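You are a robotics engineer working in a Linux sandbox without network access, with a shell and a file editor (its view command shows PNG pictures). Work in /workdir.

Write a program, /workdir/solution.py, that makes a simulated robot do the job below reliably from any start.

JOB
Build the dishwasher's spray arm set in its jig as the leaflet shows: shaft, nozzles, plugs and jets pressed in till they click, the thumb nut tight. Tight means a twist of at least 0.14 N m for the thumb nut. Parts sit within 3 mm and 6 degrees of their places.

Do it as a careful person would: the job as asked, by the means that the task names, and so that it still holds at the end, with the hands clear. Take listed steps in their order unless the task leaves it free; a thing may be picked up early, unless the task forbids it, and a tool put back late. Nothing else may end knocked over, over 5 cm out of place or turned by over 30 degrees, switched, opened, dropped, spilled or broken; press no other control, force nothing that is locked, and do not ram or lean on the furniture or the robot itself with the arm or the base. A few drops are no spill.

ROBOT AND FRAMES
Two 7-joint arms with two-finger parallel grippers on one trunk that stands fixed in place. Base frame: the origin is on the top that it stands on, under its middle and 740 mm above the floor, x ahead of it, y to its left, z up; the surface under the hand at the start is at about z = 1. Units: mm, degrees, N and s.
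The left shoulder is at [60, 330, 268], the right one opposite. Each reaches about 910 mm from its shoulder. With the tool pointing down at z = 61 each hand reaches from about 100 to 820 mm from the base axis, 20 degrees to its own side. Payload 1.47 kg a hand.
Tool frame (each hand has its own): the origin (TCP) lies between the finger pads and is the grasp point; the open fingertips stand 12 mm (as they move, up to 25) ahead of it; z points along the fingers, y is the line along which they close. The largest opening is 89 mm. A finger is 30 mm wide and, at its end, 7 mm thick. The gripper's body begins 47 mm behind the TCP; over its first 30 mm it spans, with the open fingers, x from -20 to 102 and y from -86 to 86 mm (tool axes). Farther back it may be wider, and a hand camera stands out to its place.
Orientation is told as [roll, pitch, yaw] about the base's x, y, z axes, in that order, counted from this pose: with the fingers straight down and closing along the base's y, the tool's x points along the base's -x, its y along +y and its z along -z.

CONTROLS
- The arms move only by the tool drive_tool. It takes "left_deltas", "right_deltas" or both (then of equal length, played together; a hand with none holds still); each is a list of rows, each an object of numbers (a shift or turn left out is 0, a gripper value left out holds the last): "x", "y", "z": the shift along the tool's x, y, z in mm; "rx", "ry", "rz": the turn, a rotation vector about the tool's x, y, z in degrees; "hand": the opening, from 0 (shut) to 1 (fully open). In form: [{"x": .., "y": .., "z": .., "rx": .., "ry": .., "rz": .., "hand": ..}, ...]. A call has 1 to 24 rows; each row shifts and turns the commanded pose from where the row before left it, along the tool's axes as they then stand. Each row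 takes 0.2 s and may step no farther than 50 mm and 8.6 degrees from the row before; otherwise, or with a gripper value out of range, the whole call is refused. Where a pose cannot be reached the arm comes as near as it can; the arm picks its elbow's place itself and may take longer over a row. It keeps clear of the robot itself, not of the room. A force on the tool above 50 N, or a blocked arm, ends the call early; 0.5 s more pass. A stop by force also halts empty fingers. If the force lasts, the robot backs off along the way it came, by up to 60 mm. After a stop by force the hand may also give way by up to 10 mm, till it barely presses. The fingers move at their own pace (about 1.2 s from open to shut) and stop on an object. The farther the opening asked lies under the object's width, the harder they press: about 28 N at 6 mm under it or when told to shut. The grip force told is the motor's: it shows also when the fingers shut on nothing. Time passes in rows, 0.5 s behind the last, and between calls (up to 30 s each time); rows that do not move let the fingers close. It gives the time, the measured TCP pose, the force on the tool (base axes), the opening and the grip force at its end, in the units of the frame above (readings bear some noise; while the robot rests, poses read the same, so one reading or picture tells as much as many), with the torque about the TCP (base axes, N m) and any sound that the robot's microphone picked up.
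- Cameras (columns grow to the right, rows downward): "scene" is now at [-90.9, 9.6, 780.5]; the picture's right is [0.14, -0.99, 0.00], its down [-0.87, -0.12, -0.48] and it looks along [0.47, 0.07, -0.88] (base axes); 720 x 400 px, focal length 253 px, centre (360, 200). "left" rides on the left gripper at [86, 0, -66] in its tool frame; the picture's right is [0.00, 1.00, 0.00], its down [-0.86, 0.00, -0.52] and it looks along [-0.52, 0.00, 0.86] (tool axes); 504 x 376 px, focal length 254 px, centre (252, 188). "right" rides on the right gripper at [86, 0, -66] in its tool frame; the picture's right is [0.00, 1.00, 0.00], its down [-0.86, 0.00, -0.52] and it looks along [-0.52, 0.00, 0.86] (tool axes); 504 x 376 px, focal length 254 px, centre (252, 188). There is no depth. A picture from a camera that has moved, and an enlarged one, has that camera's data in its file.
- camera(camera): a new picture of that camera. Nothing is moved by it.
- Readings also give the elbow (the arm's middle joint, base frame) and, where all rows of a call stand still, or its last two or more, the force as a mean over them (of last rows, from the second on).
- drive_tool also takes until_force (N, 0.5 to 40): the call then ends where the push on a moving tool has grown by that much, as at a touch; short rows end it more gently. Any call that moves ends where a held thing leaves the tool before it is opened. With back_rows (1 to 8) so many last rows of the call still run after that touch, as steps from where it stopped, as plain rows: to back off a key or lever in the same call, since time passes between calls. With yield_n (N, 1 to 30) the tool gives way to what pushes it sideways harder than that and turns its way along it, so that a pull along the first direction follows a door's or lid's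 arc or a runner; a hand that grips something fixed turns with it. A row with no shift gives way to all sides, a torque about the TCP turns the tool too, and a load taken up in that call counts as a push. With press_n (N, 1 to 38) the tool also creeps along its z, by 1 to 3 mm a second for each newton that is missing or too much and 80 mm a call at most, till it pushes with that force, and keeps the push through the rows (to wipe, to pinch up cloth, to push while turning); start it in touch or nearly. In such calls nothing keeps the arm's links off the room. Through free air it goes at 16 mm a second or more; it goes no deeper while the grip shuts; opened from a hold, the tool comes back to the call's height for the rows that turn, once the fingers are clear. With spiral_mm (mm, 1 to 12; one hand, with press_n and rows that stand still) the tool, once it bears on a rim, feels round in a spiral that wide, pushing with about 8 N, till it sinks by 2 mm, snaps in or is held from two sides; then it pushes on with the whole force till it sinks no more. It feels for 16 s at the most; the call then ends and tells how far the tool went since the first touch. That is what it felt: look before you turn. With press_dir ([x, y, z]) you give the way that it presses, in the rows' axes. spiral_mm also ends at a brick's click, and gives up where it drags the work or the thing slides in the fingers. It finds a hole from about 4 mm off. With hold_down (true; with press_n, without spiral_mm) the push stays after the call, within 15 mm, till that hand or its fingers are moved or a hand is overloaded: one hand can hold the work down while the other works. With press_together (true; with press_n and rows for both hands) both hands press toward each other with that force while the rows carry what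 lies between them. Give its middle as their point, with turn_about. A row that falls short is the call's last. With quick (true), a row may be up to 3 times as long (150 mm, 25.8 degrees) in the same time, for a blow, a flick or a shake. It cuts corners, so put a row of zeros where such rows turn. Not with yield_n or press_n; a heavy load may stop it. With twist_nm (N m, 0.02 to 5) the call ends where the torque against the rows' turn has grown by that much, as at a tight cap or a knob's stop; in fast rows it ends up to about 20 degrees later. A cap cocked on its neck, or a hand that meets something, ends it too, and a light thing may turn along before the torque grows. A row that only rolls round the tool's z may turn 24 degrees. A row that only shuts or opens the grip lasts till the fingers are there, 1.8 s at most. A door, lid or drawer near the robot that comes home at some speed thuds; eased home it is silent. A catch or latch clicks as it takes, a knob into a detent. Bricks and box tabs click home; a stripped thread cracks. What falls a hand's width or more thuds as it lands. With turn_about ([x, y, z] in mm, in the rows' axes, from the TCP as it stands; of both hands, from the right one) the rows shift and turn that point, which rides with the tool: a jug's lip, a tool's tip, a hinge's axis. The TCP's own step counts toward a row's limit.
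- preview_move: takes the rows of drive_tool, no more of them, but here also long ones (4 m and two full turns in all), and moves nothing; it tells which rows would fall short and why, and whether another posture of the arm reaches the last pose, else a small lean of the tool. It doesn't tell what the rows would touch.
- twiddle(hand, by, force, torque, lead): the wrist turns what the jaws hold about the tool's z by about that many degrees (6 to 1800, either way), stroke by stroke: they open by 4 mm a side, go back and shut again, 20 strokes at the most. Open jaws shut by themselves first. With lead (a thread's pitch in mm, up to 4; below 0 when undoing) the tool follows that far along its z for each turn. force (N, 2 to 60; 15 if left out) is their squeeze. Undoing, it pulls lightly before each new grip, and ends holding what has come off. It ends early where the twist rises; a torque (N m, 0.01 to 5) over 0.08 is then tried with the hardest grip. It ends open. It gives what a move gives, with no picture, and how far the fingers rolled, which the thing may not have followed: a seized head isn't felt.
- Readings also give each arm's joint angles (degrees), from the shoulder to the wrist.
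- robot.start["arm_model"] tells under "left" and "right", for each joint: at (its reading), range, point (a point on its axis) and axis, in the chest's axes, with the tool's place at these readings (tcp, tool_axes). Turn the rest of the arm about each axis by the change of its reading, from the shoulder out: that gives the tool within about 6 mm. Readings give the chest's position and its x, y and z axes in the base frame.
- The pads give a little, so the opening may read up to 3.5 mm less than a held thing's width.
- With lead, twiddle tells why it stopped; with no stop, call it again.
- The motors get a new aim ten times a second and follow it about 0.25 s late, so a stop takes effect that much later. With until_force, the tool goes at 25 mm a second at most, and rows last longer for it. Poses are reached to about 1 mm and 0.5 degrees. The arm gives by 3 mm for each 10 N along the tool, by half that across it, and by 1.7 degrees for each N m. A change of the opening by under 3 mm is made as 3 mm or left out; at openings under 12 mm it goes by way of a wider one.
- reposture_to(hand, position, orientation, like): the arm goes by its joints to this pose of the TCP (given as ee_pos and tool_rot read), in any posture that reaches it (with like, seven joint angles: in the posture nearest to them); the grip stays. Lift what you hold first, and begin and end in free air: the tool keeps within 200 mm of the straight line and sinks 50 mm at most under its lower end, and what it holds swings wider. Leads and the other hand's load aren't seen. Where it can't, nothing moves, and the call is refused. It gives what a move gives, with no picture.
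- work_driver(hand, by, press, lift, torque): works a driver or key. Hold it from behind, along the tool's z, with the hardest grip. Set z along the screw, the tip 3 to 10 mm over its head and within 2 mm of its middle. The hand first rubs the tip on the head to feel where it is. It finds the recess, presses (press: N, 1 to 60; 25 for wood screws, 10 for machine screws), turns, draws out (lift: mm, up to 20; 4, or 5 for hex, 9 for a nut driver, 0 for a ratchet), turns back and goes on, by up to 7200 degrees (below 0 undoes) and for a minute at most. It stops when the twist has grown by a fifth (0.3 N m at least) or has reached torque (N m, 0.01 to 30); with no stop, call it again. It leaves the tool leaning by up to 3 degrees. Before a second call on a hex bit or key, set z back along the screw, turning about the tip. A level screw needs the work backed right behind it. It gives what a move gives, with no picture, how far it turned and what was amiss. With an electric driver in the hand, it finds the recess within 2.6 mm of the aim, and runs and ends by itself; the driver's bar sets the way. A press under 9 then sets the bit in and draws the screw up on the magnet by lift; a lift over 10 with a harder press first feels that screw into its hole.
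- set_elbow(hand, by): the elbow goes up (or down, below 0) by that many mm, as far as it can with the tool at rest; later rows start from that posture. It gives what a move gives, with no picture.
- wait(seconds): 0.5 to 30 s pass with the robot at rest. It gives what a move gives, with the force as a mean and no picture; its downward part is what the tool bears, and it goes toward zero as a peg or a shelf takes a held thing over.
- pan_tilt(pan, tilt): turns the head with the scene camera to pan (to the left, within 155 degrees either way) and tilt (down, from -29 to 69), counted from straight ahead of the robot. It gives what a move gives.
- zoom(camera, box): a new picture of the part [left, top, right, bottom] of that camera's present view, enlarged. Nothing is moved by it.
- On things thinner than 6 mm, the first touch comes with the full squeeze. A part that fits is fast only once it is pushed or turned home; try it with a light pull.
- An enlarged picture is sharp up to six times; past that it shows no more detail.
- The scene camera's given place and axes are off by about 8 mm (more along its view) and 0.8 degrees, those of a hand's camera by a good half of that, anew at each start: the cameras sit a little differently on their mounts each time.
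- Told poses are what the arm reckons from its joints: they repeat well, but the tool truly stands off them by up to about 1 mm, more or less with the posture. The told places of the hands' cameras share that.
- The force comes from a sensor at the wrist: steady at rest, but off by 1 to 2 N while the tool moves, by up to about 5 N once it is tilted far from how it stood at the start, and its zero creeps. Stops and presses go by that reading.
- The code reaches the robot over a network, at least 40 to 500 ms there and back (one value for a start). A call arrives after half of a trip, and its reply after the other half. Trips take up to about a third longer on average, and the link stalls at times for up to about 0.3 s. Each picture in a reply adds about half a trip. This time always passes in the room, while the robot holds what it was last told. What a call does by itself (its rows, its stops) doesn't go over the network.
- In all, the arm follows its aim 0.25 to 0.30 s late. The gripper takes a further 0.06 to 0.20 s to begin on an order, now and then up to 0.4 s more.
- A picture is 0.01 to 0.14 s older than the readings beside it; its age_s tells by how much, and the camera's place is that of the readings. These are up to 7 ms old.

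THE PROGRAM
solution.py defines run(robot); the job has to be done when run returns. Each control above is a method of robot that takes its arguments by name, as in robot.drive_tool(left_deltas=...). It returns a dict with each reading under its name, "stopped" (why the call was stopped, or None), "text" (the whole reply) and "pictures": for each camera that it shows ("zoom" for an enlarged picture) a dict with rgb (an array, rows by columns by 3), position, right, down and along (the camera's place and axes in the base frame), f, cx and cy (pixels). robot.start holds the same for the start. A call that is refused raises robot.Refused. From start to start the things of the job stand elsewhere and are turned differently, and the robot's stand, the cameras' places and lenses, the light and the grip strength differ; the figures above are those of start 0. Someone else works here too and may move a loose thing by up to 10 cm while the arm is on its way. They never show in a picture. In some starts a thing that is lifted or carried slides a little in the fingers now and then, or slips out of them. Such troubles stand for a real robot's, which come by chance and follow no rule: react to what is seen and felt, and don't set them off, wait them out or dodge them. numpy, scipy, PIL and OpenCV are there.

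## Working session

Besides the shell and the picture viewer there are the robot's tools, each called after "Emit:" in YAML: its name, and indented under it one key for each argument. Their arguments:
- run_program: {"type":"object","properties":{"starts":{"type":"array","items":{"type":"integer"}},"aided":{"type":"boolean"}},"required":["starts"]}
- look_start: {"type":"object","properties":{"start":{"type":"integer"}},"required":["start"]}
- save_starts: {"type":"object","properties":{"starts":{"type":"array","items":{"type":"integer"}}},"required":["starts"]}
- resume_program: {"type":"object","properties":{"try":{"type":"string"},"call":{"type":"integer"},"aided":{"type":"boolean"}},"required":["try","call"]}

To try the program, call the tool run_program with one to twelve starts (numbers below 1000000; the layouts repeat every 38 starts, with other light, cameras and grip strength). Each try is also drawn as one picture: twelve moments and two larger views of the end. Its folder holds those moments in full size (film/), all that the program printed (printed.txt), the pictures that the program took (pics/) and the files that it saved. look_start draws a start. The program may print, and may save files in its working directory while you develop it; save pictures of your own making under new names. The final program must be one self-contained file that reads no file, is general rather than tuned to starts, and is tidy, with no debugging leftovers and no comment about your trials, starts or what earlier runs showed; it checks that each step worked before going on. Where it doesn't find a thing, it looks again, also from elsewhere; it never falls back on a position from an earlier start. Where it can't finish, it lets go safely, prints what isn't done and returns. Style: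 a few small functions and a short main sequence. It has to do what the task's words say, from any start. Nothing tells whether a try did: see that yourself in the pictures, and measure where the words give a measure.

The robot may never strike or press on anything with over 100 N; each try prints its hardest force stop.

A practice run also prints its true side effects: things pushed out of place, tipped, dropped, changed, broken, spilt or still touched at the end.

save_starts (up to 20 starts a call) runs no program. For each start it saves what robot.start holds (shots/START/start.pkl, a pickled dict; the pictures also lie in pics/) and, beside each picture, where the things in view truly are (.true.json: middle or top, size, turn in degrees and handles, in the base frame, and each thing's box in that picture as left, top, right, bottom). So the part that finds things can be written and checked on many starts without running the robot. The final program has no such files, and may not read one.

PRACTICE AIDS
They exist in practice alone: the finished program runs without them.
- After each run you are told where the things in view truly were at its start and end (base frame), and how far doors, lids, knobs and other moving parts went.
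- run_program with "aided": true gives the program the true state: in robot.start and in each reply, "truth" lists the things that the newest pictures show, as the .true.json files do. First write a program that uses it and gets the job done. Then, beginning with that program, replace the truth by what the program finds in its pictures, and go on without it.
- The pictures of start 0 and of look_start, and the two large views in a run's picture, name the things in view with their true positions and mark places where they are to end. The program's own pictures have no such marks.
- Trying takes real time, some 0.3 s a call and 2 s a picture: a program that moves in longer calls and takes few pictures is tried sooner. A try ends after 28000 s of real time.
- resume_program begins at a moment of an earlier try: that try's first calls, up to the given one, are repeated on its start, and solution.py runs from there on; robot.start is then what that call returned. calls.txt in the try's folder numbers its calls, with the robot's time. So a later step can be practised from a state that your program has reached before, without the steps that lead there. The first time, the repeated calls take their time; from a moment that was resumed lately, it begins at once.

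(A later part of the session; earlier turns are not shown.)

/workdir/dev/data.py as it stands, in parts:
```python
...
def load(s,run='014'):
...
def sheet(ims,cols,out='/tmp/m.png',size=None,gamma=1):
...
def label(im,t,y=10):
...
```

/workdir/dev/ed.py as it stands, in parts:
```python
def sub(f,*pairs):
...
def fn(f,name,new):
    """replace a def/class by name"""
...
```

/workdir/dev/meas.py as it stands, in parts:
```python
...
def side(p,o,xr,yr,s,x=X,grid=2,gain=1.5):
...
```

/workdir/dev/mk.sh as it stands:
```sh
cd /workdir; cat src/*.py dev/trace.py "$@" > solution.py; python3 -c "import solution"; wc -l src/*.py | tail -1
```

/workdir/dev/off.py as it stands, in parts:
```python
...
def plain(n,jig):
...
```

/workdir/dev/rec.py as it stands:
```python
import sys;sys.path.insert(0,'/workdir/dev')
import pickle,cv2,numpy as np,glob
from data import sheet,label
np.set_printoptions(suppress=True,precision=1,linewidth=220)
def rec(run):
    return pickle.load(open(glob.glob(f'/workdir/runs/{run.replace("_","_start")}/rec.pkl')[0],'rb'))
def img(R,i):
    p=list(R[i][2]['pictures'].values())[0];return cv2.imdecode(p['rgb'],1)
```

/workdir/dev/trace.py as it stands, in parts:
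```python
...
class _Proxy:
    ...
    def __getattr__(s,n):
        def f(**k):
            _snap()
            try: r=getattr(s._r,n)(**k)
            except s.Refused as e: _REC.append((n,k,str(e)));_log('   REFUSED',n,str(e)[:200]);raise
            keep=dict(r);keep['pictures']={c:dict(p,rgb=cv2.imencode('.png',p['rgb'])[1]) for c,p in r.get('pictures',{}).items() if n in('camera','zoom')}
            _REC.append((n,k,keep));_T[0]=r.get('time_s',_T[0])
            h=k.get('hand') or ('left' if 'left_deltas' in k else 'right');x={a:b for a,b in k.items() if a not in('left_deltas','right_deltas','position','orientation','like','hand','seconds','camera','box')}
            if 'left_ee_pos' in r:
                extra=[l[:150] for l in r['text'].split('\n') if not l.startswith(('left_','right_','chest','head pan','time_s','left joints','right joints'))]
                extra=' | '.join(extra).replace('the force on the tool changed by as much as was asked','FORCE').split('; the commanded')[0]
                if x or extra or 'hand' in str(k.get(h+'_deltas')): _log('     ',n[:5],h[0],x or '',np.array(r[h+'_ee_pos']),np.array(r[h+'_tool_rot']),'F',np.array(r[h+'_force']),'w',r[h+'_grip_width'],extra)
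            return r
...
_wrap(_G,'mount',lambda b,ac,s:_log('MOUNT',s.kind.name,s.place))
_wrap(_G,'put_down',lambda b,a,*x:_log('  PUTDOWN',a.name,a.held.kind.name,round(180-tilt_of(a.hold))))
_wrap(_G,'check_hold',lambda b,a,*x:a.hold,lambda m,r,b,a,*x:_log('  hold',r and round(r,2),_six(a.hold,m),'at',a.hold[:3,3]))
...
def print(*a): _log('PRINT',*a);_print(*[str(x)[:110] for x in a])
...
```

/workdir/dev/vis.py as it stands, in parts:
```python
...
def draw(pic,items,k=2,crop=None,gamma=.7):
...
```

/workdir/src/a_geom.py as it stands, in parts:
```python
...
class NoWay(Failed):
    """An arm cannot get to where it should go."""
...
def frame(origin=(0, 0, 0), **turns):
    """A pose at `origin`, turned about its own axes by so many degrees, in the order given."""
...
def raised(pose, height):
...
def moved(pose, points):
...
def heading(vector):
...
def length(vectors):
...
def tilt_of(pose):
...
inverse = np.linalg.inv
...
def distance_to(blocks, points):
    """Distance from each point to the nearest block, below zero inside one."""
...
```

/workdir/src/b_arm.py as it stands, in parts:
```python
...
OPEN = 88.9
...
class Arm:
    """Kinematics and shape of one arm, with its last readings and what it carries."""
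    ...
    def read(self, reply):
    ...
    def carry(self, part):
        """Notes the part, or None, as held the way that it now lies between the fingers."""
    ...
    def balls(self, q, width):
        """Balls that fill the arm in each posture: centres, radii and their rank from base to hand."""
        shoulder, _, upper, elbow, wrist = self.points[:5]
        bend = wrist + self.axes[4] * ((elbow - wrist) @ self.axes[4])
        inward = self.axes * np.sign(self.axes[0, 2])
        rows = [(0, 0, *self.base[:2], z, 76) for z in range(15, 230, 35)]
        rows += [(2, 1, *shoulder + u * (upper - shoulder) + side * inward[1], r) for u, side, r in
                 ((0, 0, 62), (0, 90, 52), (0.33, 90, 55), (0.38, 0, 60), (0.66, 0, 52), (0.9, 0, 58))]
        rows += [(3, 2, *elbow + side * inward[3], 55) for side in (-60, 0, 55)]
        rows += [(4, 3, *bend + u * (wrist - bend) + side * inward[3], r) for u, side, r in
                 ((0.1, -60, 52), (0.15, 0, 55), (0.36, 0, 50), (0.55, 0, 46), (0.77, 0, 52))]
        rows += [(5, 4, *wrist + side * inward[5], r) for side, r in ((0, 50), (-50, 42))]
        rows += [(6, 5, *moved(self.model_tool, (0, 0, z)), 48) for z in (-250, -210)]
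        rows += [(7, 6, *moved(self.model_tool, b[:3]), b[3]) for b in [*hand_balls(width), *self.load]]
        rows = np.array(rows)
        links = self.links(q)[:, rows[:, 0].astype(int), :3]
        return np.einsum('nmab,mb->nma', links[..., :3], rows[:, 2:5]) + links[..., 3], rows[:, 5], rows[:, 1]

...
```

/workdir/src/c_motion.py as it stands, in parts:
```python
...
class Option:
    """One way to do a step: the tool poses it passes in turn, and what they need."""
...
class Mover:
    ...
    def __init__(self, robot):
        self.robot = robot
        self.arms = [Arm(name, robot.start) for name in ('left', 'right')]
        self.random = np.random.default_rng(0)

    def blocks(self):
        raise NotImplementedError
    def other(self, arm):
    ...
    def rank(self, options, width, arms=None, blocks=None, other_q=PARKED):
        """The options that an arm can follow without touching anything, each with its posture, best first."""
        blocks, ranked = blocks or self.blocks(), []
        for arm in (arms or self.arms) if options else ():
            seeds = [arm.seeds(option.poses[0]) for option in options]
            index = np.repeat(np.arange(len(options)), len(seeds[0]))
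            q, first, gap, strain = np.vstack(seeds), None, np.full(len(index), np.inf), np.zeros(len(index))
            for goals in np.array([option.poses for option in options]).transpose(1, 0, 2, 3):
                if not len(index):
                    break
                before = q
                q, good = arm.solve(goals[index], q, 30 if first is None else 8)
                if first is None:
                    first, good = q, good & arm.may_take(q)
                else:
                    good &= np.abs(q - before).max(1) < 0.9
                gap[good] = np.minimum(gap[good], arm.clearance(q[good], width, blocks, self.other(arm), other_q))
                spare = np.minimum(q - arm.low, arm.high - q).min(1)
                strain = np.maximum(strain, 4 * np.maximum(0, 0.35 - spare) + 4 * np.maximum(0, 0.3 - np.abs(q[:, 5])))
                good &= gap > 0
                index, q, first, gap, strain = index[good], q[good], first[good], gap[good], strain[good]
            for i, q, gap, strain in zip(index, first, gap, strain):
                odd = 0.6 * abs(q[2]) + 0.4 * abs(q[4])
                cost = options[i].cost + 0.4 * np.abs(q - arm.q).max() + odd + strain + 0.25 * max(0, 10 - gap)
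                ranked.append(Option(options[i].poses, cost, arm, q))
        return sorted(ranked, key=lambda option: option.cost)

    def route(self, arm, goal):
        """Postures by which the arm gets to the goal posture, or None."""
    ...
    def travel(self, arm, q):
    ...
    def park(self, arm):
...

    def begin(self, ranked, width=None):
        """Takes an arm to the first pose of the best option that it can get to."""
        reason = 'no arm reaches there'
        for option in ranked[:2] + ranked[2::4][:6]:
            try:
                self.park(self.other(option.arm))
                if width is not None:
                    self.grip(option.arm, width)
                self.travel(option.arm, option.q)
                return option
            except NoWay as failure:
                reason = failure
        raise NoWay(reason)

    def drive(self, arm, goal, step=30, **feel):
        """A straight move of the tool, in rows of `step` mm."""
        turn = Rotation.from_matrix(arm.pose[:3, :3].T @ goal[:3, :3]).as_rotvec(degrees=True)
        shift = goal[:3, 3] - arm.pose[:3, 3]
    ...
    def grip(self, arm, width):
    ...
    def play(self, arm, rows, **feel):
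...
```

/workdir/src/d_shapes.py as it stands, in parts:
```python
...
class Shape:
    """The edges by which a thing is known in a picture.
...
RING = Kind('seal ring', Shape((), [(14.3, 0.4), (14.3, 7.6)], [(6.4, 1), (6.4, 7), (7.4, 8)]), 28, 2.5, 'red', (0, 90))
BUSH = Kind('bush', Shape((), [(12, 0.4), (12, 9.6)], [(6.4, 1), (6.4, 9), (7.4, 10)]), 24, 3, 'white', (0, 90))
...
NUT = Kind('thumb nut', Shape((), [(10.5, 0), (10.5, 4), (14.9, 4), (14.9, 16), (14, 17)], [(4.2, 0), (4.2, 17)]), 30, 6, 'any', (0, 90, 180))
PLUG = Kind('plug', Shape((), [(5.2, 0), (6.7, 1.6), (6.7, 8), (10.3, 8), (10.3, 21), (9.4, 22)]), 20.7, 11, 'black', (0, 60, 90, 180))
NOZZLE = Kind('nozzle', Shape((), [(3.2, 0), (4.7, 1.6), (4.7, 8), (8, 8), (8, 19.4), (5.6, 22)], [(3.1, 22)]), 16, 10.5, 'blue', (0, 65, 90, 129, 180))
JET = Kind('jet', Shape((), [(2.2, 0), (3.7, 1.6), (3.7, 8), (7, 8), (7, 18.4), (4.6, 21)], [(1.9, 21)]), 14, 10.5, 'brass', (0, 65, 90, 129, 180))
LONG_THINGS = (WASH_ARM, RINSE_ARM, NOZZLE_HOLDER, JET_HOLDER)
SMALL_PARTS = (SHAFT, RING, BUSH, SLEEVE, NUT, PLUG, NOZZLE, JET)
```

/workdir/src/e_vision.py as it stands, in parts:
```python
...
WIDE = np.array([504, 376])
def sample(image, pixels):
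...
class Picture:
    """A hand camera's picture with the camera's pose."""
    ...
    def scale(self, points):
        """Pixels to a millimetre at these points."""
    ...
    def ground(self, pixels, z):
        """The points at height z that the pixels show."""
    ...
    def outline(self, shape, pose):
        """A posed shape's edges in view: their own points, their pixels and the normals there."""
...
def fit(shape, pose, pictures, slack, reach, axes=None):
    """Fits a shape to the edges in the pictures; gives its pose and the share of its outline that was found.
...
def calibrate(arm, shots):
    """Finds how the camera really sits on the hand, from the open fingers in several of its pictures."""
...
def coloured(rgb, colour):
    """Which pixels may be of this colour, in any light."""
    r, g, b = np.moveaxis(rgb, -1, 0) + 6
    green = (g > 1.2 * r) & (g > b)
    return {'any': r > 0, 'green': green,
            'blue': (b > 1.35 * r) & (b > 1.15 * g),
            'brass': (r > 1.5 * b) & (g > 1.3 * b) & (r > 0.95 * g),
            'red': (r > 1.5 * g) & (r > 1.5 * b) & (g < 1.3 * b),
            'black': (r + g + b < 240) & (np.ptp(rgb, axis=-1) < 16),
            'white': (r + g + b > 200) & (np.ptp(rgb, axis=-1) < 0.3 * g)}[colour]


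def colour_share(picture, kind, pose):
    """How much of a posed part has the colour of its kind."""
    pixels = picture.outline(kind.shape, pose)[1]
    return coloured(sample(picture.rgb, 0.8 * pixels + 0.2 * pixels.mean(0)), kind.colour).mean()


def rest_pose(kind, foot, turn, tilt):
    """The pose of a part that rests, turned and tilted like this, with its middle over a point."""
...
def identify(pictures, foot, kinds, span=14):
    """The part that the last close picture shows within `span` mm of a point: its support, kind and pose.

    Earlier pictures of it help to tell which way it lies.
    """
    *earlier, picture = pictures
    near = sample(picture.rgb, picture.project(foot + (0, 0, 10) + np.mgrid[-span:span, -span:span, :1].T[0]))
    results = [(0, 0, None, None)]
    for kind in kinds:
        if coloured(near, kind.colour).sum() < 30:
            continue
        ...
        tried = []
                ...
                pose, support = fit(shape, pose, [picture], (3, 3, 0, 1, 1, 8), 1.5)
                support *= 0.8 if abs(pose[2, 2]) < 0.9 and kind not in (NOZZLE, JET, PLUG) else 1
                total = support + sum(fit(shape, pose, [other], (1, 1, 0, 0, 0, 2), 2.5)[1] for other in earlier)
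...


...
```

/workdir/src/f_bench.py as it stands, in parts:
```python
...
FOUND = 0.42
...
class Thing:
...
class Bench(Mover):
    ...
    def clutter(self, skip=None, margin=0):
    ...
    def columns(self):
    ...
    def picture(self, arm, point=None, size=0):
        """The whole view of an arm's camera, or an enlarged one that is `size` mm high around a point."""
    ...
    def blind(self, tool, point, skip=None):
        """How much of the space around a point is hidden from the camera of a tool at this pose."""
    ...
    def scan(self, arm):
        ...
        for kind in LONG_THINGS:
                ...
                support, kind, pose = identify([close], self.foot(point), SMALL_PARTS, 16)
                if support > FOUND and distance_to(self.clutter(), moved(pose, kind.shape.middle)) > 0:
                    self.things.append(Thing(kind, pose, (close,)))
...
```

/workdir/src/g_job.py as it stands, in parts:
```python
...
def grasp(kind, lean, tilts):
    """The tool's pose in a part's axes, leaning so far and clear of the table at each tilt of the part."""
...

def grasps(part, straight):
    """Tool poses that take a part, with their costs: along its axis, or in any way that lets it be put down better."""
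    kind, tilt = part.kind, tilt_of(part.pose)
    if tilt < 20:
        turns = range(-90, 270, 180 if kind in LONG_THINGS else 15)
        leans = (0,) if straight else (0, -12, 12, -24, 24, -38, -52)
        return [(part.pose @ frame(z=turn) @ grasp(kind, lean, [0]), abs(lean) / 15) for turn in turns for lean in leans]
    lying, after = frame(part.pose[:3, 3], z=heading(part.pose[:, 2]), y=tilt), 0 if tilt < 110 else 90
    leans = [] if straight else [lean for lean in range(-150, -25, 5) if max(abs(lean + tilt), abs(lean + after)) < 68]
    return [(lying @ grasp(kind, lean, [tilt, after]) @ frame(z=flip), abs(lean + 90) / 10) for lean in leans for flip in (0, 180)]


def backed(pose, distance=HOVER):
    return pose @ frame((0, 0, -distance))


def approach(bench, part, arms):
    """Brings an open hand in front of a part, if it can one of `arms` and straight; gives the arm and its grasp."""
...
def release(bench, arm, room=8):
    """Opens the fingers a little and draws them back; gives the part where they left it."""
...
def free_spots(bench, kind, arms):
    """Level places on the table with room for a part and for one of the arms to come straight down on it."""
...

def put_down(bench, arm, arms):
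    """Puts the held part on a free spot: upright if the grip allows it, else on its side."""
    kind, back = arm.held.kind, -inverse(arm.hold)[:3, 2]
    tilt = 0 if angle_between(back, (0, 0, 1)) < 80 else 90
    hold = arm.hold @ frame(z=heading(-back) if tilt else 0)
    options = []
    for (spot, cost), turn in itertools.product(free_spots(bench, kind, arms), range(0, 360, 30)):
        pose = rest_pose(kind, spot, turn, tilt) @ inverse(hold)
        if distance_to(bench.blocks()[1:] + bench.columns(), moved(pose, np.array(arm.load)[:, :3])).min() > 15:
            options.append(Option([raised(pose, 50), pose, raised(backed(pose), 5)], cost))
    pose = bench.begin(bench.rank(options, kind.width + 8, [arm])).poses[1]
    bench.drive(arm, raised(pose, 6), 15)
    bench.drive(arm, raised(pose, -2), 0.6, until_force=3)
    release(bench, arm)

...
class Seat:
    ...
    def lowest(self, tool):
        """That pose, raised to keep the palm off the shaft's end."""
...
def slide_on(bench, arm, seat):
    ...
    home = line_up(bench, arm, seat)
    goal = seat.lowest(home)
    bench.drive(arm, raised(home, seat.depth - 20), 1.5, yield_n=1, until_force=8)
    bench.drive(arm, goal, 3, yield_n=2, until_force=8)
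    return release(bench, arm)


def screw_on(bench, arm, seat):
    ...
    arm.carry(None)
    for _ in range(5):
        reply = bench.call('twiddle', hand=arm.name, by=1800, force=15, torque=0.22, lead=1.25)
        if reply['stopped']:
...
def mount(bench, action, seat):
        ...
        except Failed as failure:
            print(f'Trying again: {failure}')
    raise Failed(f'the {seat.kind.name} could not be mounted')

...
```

View /tmp/m.png

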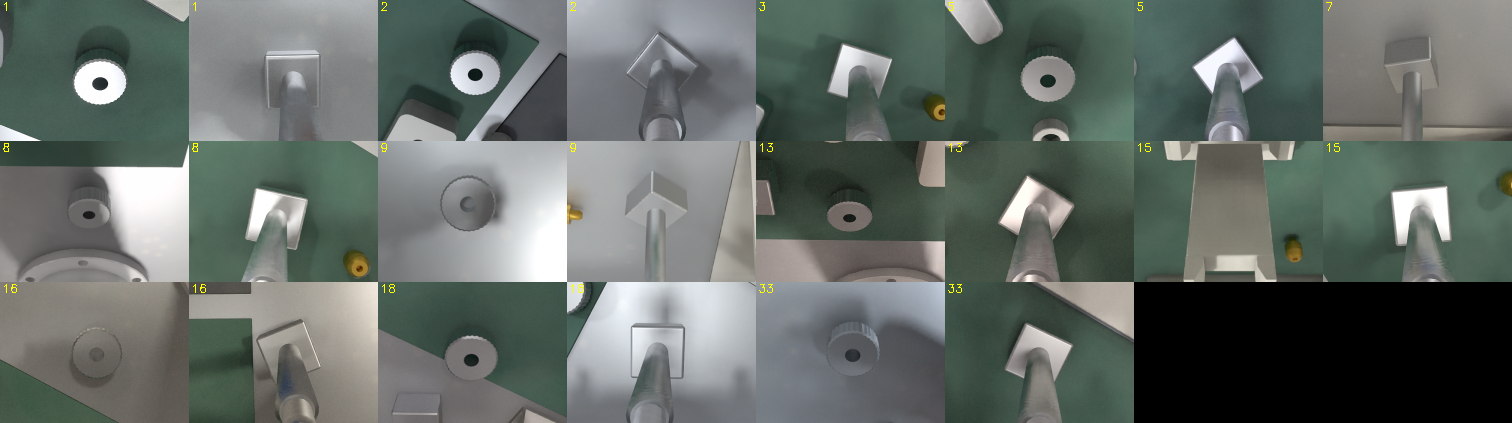

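```bash
cd /workdir && python3 - <<'E'
exec(open('dev/ed.py').read())
sub('e_',"""    green = (g > 1.2 * r) & (g > b)
    return {'any': r > 0, 'green': green,
""","""    return {'steel': r < 1.5 * b,
""","""    pixels = picture.outline(kind.shape, pose)[1]
    return coloured(sample(picture.rgb, 0.8 * pixels + 0.2 * pixels.mean(0)), kind.colour).mean()""",
"""    pixels = picture.outline(kind.shape, pose)[1]
    pixels = 0.8 * pixels + 0.2 * pixels.mean(0)
    return np.mean(coloured(sample(picture.rgb, pixels), kind.colour) * sample(picture.clear, pixels))""")
import re
s=open('src/d_shapes.py').read().replace("'any'","'steel'");open('src/d_shapes.py','w').write(s)
E
cat > dev/evalid.py <<'E'
exec(open('/workdir/dev/off.py').read())
import multiprocessing as mp,os
cv2.setNumThreads(1)
NM={'seal ring':'seal ring','bearing bush':'bush','spacer sleeve':'sleeve','arm shaft':'shaft','flush plug':'plug','wash nozzle':'nozzle','rinse jet':'jet','thumb nut':'thumb nut'}
def items(run):
    st,R=rec(run);arms={n:Arm(n,st) for n in('left','right')};out=[]
    for a in arms.values(): calibrate(a,[st['pictures'][a.name]])
    for i,(n,k,r) in enumerate(R):
        if not isinstance(r,dict): continue
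        if 'left_ee_pos' in r:
            last=r
            for a in arms.values(): a.read(r)
        if n=='zoom' and last[k['camera']+'_grip_force']<5:
            p=r['pictures']['zoom'];out.append((run,i,copy.copy(arms[k['camera']]),p,r.get('truth') or []))
    return out
def one(it):
    run,i,a,p,T=it;P_=Picture(a,dict(p,rgb=cv2.imdecode(p['rgb'],1)));c=P_.ground(WIDE/2,12)
    T=[t for t in T if t['name'] in NM];near=min(T,key=lambda t:length(np.array(t['centre'][:2])-c[:2]),default=None)
    if near and length(np.array(near['centre'][:2])-c[:2])>30: near=None
    foot=np.array([*c[:2],2. if near is None else min(2,max(0,near['foot_top_z'][0]))])
    s,k,pose=identify([P_],foot,SMALL_PARTS,16)
    m=moved(pose,k.shape.middle) if k else None
    return dict(run=run,i=i,s=s,k=k and k.name,pose=pose,tilt=k and tilt_of(pose),t=near and NM[near['name']],tt=near and near.get('tilt'),d=near and k and length(m[:2]-near['centre'][:2]),off=near and length(np.array(near['centre'][:2])-c[:2]))
if __name__=='__main__':
    IT=[x for r in sys.argv[1:] for x in items(r)]
    with mp.Pool(2) as p: O=p.map(one,IT)
    pickle.dump(O,open('/tmp/ev.pkl','wb'))
    ok=lambda o:o['k'] and o['k']==o['t'] and o['d']<8 and abs(o['tilt']-o['tt'])<15
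    for k in NM.values():
        print(k,'true',np.sort([o['s'] for o in O if o['t']==k and ok(o)])[:6],sum(o['t']==k and bool(ok(o)) for o in O),'false',[(o['run'][4:],o['i'],round(o['s'],2).item(),round(o['tilt']),o['t'],o['tt']) for o in O if o['k']==k and not ok(o) and o['s']>.36])
    print('missed',[(o['run'][4:],o['i'],o['t']) for o in O if o['t'] and o['off']<14 and not ok(o) and o['s']<=.36])
E
time OMP_NUM_THREADS=1 python3 dev/evalid.py 017_0 017_1 017_2 017_4 017_13 017_18
```

```text
seal ring true [0.8 0.8 0.8 0.9 0.9 0.9] 13 false []
bush true [0.6 0.7 0.7 0.8 0.8 0.8] 18 false [('0', 37, 0.37, 90, None, None), ('0', 41, 0.39, 90, None, None), ('0', 42, 0.39, 90, None, None), ('1', 30, 0.38, 90, None, None), ('2', 28, 0.44, 90, None, None), ('4', 7, 0.41, 91, None, None), ('4', 27, 0.41, 90, None, None), ('4', 52, 0.37, 91, None, None), ('4', 61, 0.39, 90, None, None), ('13', 18, 0.37, 90, 'nozzle', 0), ('13', 29, 0.43, 91, None, None), ('13', 32, 0.37, 90, None, None), ('13', 59, 0.38, 90, None, None), ('18', 40, 0.37, 90, None, None)]
sleeve true [0.8 0.8 0.8 0.8 0.9 0.9] 8 false [('0', 43, 0.38, 90, None, None), ('13', 120, 0.47, 90, None, None), ('13', 122, 0.42, 91, None, None), ('13', 123, 0.4, 91, None, None), ('18', 41, 0.37, 90, None, None)]
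shaft true [0.6 0.6 0.6 0.6 0.6 0.6] 12 false [('0', 18, 0.37, 0, None, None), ('0', 32, 0.38, 0, None, None), ('0', 66, 0.49, 1, None, None), ('2', 18, 0.36, 0, None, None), ('2', 63, 0.48, 1, 'shaft', 0), ('13', 340, 0.4, 99, None, None)]
plug true [0.4 0.5 0.5 0.5 0.5 0.5] 29 false [('0', 52, 0.38, 60, 'plug', 0)]
nozzle true [0.4 0.5 0.6 0.6 0.6 0.6] 70 false []
jet true [0.5 0.6 0.6 0.7 0.7 0.7] 23 false [('2', 25, 0.73, 0, None, None), ('2', 26, 0.73, 0, None, None), ('2', 36, 0.79, 0, None, None), ('2', 37, 0.79, 0, None, None), ('13', 31, 0.69, 0, None, None), ('13', 36, 0.6, 90, None, None)]
thumb nut true [0.6 0.6 0.7] 3 false [('2', 34, 0.69, 0, None, None), ('13', 23, 0.65, 0, None, None), ('13', 55, 0.37, 90, None, None)]
missed [('0', 50, 'nozzle'), ('13', 41, 'seal ring')]
real	4m8.964s
user	8m5.050s
sys	0m0.828s
```

```bash
cd /workdir && cat > /tmp/a.py <<'E'
__name__='x';exec(open('/workdir/dev/evalid.py').read())
O=pickle.load(open('/tmp/ev.pkl','rb'));ims=[]
IT={(x[0],x[1]):x for r in ('017_0','017_4','017_18') for x in items(r)}
for o in O:
    if o['t']=='plug' and o['k'] and (o['run'],o['i']) in IT:
        _,_,a,p,T=IT[o['run'],o['i']];P_=Picture(a,dict(p,rgb=cv2.imdecode(p['rgb'],1)));m=moved(o['pose'],PLUG.shape.middle);k=5.5/P_.scale(m)
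        ims+=[label(draw(P_,[],k,(m,190),.45),f"{o['run']} {o['i']} {o['s']:.2f}"),draw(P_,[(PLUG.shape,o['pose'])],k,(m,190),.45)]
sheet(ims[:32],8)
E
python3 /tmp/a.py
```

```text
(no output)
```

View /tmp/m.png

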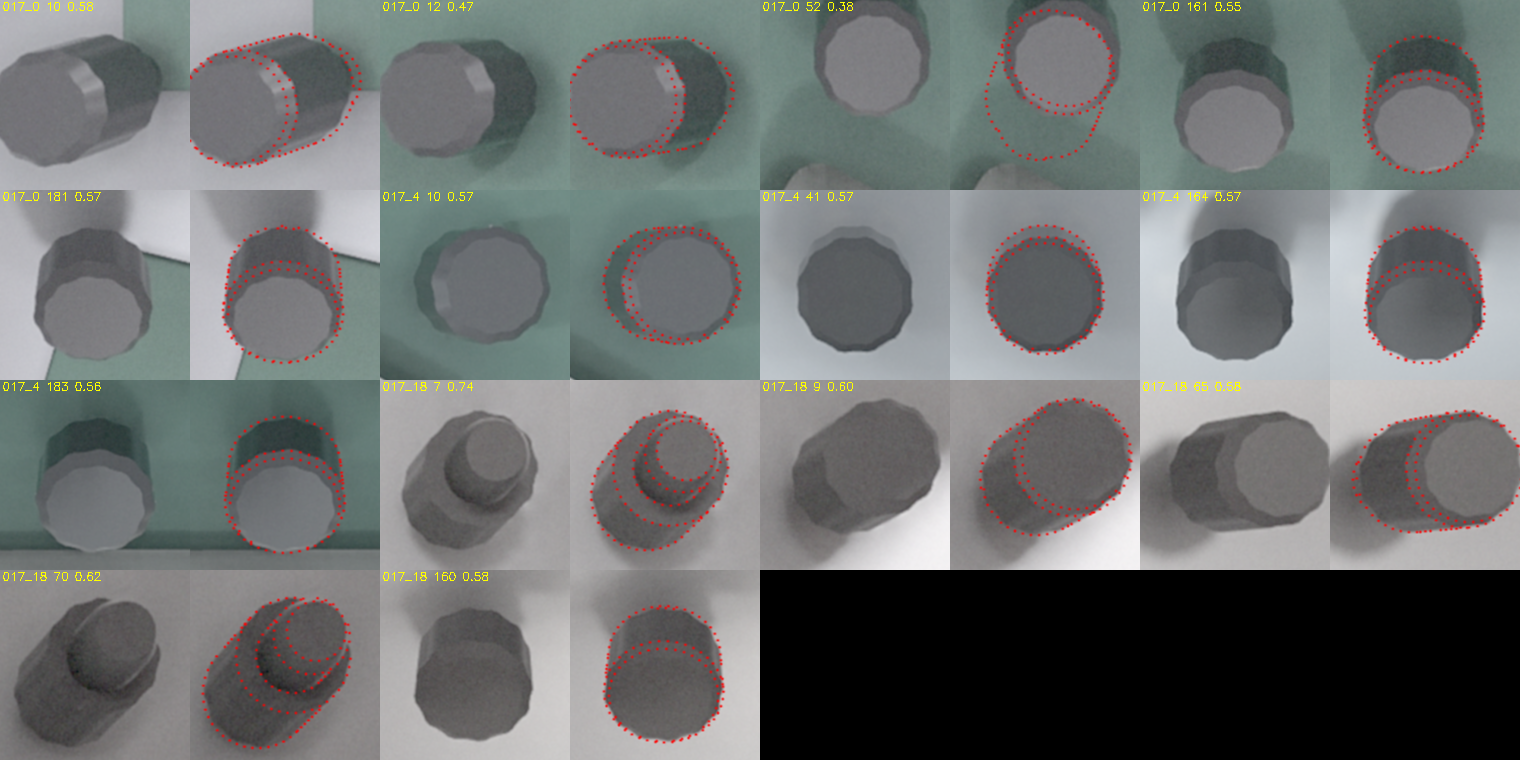

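```bash
cd /workdir && cat > /tmp/a.py <<'E'
__name__='x';exec(open('/workdir/dev/evalid.py').read())
O=pickle.load(open('/tmp/ev.pkl','rb'));ims=[]
IT={(x[0],x[1]):x for r in ('017_0','017_4','017_18','017_1','017_13') for x in items(r)}
MK={'plug':(lambda p:Shape((),[(5.2,0),(6.7,1.6),(6.7,p[3]),(p[0],p[3]),(p[0],p[1]),(p[2],22)]),[10.1,20,8.9,8]),
'nozzle':(lambda p:Shape((),[(3.2,0),(4.7,1.6),(4.7,p[3]),(p[0],p[3]),(p[0],p[1]),(p[2],22)],[(p[4],22)]),[8,19.4,5.6,8,3.1]),
'jet':(lambda p:Shape((),[(2.2,0),(3.7,1.6),(3.7,p[3]),(p[0],p[3]),(p[0],p[1]),(p[2],21)],[(p[4],21)]),[7,18.4,4.6,8,1.9])}
for name,(mk,p) in MK.items():
    D=[]
    for o in O:
        if o['k']==name and o['s']>.45 and (o['run'],o['i']) in IT:
            _,_,a,q,T=IT[o['run'],o['i']];D.append((Picture(a,dict(q,rgb=cv2.imdecode(q['rgb'],1))),o['pose']))
    D.sort(key=lambda d:-tilt_of(d[1])//20);D=D[::max(1,len(D)//20)]
    def ev(p): sh=mk(p);return np.mean([fit(sh,T,[P_],(3,3,1,1,1,8),1)[1] for P_,T in D])
    p=np.array(p,float);best=b0=ev(p)
    for st in (.6,.3,.15):
        for j in range(len(p)):
            for sg in (1,-1):
                while True:
                    q=p.copy();q[j]+=sg*st*(2 if j in(1,3) else 1);v=ev(q)
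                    if v<=best+.001:break
                    p,best=q,v
    print(name,p.round(2).tolist(),round(b0,3),round(best,3));sh=mk(p)
    if name!='plug':
      for P_,T in D[:4]+D[4::4][:4]:
        T,s=fit(sh,T,[P_],(3,3,1,1,1,8),1);m=moved(T,sh.middle);k=6.5/P_.scale(m)
        ims+=[label(draw(P_,[],k,(m,190),.6),f"{s:.2f}"),draw(P_,[(sh,T)],k,(m,190),.6)]
sheet(ims[:32],8)
E
time python3 /tmp/a.py
```

```text
plug [10.25, 19.7, 8.45, 7.4] 0.607 0.749
nozzle [8.0, 18.8, 5.6, 8.0, 3.25] 0.717 0.745
jet [7.0, 17.2, 4.6, 8.0, 1.9] 0.754 0.802
real	0m22.614s
user	0m22.294s
sys	0m0.409s
```

View /tmp/m.png

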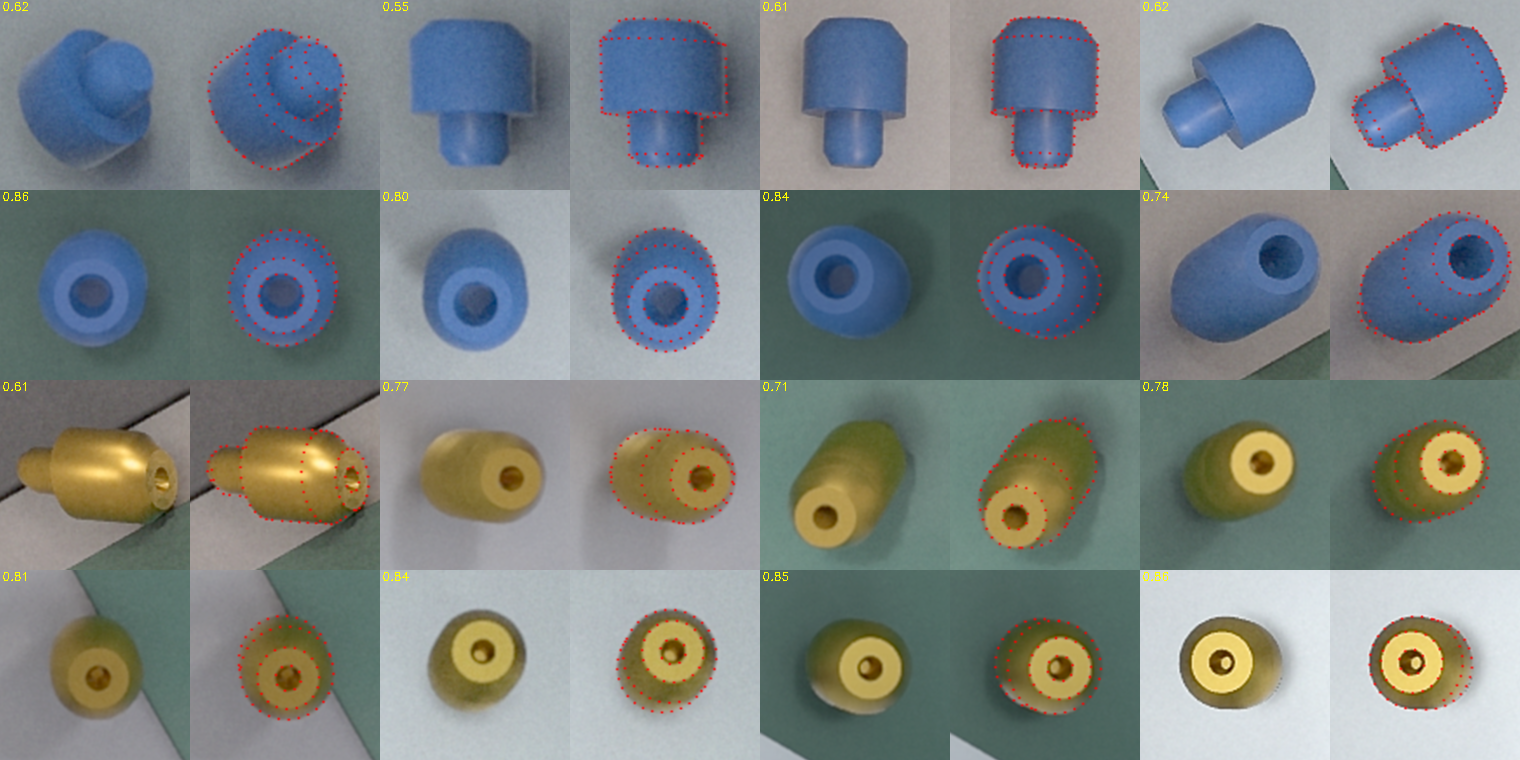

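```bash
cd /workdir && python3 - <<'E'
exec(open('dev/ed.py').read())
sub('d_',"(6.7, 8), (10.3, 8), (10.3, 21), (9.4, 22)","(6.7, 7.8), (10.25, 7.8), (10.25, 19.7), (8.45, 22)",
"(8, 19.4), (5.6, 22)], [(3.1, 22)]","(8, 18.7), (5.6, 22)], [(3.25, 22)]","(7, 18.4)","(7, 17.3)")
sub('e_',"support *= 0.8 if abs(pose[2, 2]) < 0.9 and kind not in (NOZZLE, JET, PLUG) else 1",
"support *= 1 if kind in (NOZZLE, JET, PLUG) else 0.82 if abs(pose[2, 2]) > 0.9 else 0.68")
sub('f_',"if support > FOUND and distance_to(self.clutter(), moved(pose, kind.shape.middle)) > 0:",
"if support > FOUND and distance_to(self.clutter(), moved(pose, kind.shape.middle)) > 3:")
sub('c_',"        self.random = np.random.default_rng(0)\n","        self.random = np.random.default_rng(0)\n        self.setbacks = 0\n",
"odd = 0.6 * abs(q[2]) + 0.4 * abs(q[4])","odd = 0.6 * abs(q[2]) + 0.4 * abs(q[4]) + 2 * self.setbacks * self.random.random()")
fn('g_','grasps','''
def grasps(part, straight):
    """Tool poses that take a part, with their costs: along its axis, or in any way that lets it be put down better."""
    kind, tilt = part.kind, tilt_of(part.pose)
    if tilt < 20:
        turns = range(-90, 270, 180 if kind in LONG_THINGS else 15)
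        ways = [(0, 0)] if straight else [(lean, 0) for lean in (0, -12, 12, -24, 24, 33, -38, -52, -64)]
        ways += [(24, 7), (-52, -4)] if kind.grip > 5 and not straight else []
        return [(part.pose @ frame(z=turn) @ frame((shift, 0, 0)) @ grasp(kind, lean, [0]), abs(lean) / 15 + abs(shift) / 4)
                for turn in turns for lean, shift in ways]
    if straight:
        return []
    turns = [heading(part.pose[:, 2])] if tilt < 160 else range(0, 360, 30)
    ways = [(0, lean, 0) for lean in (-45, -52, -58, -64)] + list(itertools.product([90], range(-140, -50, 10), (0, 180)))
    return [(frame(part.pose[:3, 3], z=turn, y=tilt) @ grasp(kind, lean, [tilt, after]) @ frame(z=flip),
             after / 15 + abs(lean + 90) / 20) for turn in turns for after, lean, flip in ways if abs(lean + tilt) < 65]
''')
fn('g_','put_down','''
def put_down(bench, arm, arms):
    """Puts the held part on a free spot: upright if the grip allows it, else on its side."""
    kind, ahead = arm.held.kind, inverse(arm.hold)[:3, 2]
    options, obstacles = [], bench.blocks()[1:] + bench.columns()
    for (spot, cost), turn, tilt in itertools.product(free_spots(bench, kind, arms), range(0, 360, 30), (0, 90)):
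        pose = rest_pose(kind, spot, turn, tilt) @ inverse(arm.hold @ frame(z=heading(ahead) if tilt else 0))
        if tilt_of(pose) > 105 and distance_to(obstacles, moved(pose, np.array(arm.load)[:, :3])).min() > 15:
            options.append(Option([raised(pose, 50), pose, raised(backed(pose), 5)], cost + tilt / 5))
    pose = bench.begin(bench.rank(options, kind.width + 8, [arm])).poses[1]
    bench.drive(arm, raised(pose, 6), 15)
    bench.drive(arm, raised(pose, -2), 0.6, until_force=3)
    release(bench, arm)
''')
sub('g_',"""    goal = seat.lowest(home)
""","""    goal = seat.lowest(home)
    if seat.kind is RING:
        bench.drive(arm, raised(home, seat.depth - 10), 2, yield_n=1, until_force=8)
        bench.play(arm, [{'hand': (RING.width - 0.8) / OPEN}])
""","    for _ in range(5):\n        try:","    bench.setbacks = 0\n    for _ in range(9):\n        try:",
"            print(f'Trying again: {failure}')","            print(f'Trying again: {failure}')\n            bench.setbacks += 1")
sub('/workdir/dev/trace.py',"'w',r[h+'_grip_width'],","'w',r[h+'_grip_width'],round(r[h+'_grip_force']),")
E
cat > /tmp/a.py <<'E'
exec(open('/workdir/dev/off.py').read())
def test(n,jig,kind,foot,turn=0,tilt=0):
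    b=plain(n,jig);t=Thing(kind,rest_pose(kind,foot,turn,tilt));t0=time.time()
    g=grasps(t,False);r=b.rank([Option([backed(p),backed(p,25),p],c+6*b.blind(backed(p),t.middle)) for p,c in g],kind.width+14)
    if not r: print(kind.name,foot,turn,tilt,'NONE');return
    o=r[0];a=o.arm;way=b.route(a,o.q);a.q=o.q;a.pose=o.poses[2];a.width=kind.width;a.carry(t);a.pose=o.poses[0];got=[]
    def begin(rk): got.append(rk);raise NoWay
    b.begin=begin;t1=time.time()
    try: put_down(b,a,b.arms)
    except NoWay: pass
    p=got[0][0] if got[0] else None
    print(kind.name,foot,turn,tilt,len(r),a.name,np.degrees(o.q).round(),way and len(way),'lean',round(180-tilt_of(a.hold)),'put',len(got[0]),p and (round(tilt_of(p.poses[1]@a.hold)),np.degrees(p.q).round(),len(b.route(a,p.q) or [])),round(t1-t0,1),round(time.time()-t1,1))
test(13,(320,30),NOZZLE,(148,333,0));test(15,(370,130),BUSH,(106,-261,0));test(15,(370,130),BUSH,(157,303,0));test(15,(370,130),NUT,(89,-226,0));test(15,(370,130),JET,(34,-216,0));test(18,(370,180),PLUG,(172,393,0),0,180)
for tu in (0,90,180,270): test(13,(320,30),NOZZLE,(511,346,0),tu,90)
E
python3 /tmp/a.py
```

```text
nozzle (148, 333, 0) 0 0 16 right [72. 59. -2. 52. 25. 78. 64.] 1 lean 24 put 532 (0, array([ 65.,  24.,  -2., 108.,  15.,  69.,  25.]), 2) 2.6 1.7
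bush (106, -261, 0) 0 0 NONE
bush (157, 303, 0) 0 0 164 right [73. 44. -2. 81. 29. 61. 70.] 1 lean 24 put 364 (0, array([44., 52., -2., 66., 28., 66., 75.]), 2) 2.0 1.4
thumb nut (89, -226, 0) 0 0 262 right [ 75. -17.   0. 163.  -0.  67.  -0.] 1 lean 33 put 357 (0, array([ 56.,  11.,   3., 130., -10.,  71., -10.]), 1) 2.8 1.2
jet (34, -216, 0) 0 0 235 right [110. -32.   2. 170.  -3.  65.  -7.] None lean 24 put 348 (0, array([ 53.,   4.,   1., 137.,  -3.,  63.,  -4.]), 3) 6.0 2.1
plug (172, 393, 0) 0 180 155 right [  59.   66.    2.   58.   63.   73. -120.] 3 lean 120 put 267 (90, array([  67.,   58.,  -14.,   65.,   -7.,   32., -143.]), 3) 0.9 0.8
nozzle (511, 346, 0) 0 90 96 left [ -2.  10.  -0. 131.   0.  39.  -2.] 1 lean 90 put 667 (90, array([ 34.,  10.,   0., 131.,  -0.,  38.,   5.]), 2) 0.3 1.2
nozzle (511, 346, 0) 90 90 214 left [-16.  16.  -1. 124.  32.  53.  50.] 1 lean 64 put 514 (0, array([ 53.,  52.,   3.,  78., -34., 107., 153.]), 2) 0.4 1.7
nozzle (511, 346, 0) 180 90 88 left [ -8.   0.  16. 157.  49.  -5. 138.] 1 lean 64 put 63 (0, array([ 156.,  -55., -143.,  121., -106.,  -36.,   18.]), 1) 0.3 0.8
nozzle (511, 346, 0) 270 90 203 left [ 15.  15.  -2. 126. -33.  50. -53.] 1 lean 64 put 542 (0, array([   7.,   31.,   -0.,  116.,   57.,   80., -150.]), 2) 0.4 1.7
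```

```bash
cd /workdir && python3 - <<'E'
exec(open('dev/ed.py').read())
sub('b_',"z, 76) for z in range(15, 230, 35)]","z, 76) for z in (-8, 65, 100, 135, 170, 205)]")
fn('c_','begin','''
    def begin(self, ranked, width=None):
        """Takes an arm to the first pose of the best option that it can get to."""
        reason, tried = 'no arm reaches there', []
        for option in ranked:
            if len(tried) < 10 and all(np.abs(option.q - q).max() > 0.4 for q in tried):
                try:
                    self.park(self.other(option.arm))
                    if width is not None:
                        self.grip(option.arm, width)
                    self.travel(option.arm, option.q)
                    return option
                except NoWay as failure:
                    reason = failure
                    tried.append(option.q)
        raise NoWay(reason)
''')
E
sed -i '$d' /tmp/a.py; python3 /tmp/a.py; sh dev/mk.sh
```

```text
nozzle (148, 333, 0) 0 0 55 right [73. 58. -2. 53. 25. 77. 65.] 2 lean 24 put 516 (0, array([ 66.,  23.,  -2., 110.,  15.,  68.,  25.]), 2) 2.6 1.7
bush (106, -261, 0) 0 0 36 left [  81.   28.  -15.  131.  117.   58. -154.] 1 lean 64 put 553 (0, array([ -19.,   50.,   -3.,   82.,   37.,  104., -153.]), 3) 1.9 1.9
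bush (157, 303, 0) 0 0 213 right [73. 44. -2. 81. 29. 61. 70.] 1 lean 24 put 364 (0, array([44., 52., -2., 66., 28., 66., 75.]), 2) 2.2 1.3
thumb nut (89, -226, 0) 0 0 272 left [ 77.  19.   1. 126.  61.  31.  70.] 1 lean 33 put 572 (0, array([62., 35., -2., 93.,  9., 84., 12.]), 1) 2.6 1.4
jet (34, -216, 0) 0 0 242 right [110. -32.   2. 170.  -3.  65.  -7.] None lean 24 put 348 (0, array([ 53.,   4.,   1., 137.,  -3.,  63.,  -4.]), 0) 5.5 3.9
plug (172, 393, 0) 0 180 155 right [  59.   66.    2.   58.   63.   73. -120.] 3 lean 120 put 267 (90, array([  67.,   58.,  -14.,   65.,   -7.,   32., -143.]), 3) 1.1 0.8
 1265 total
```

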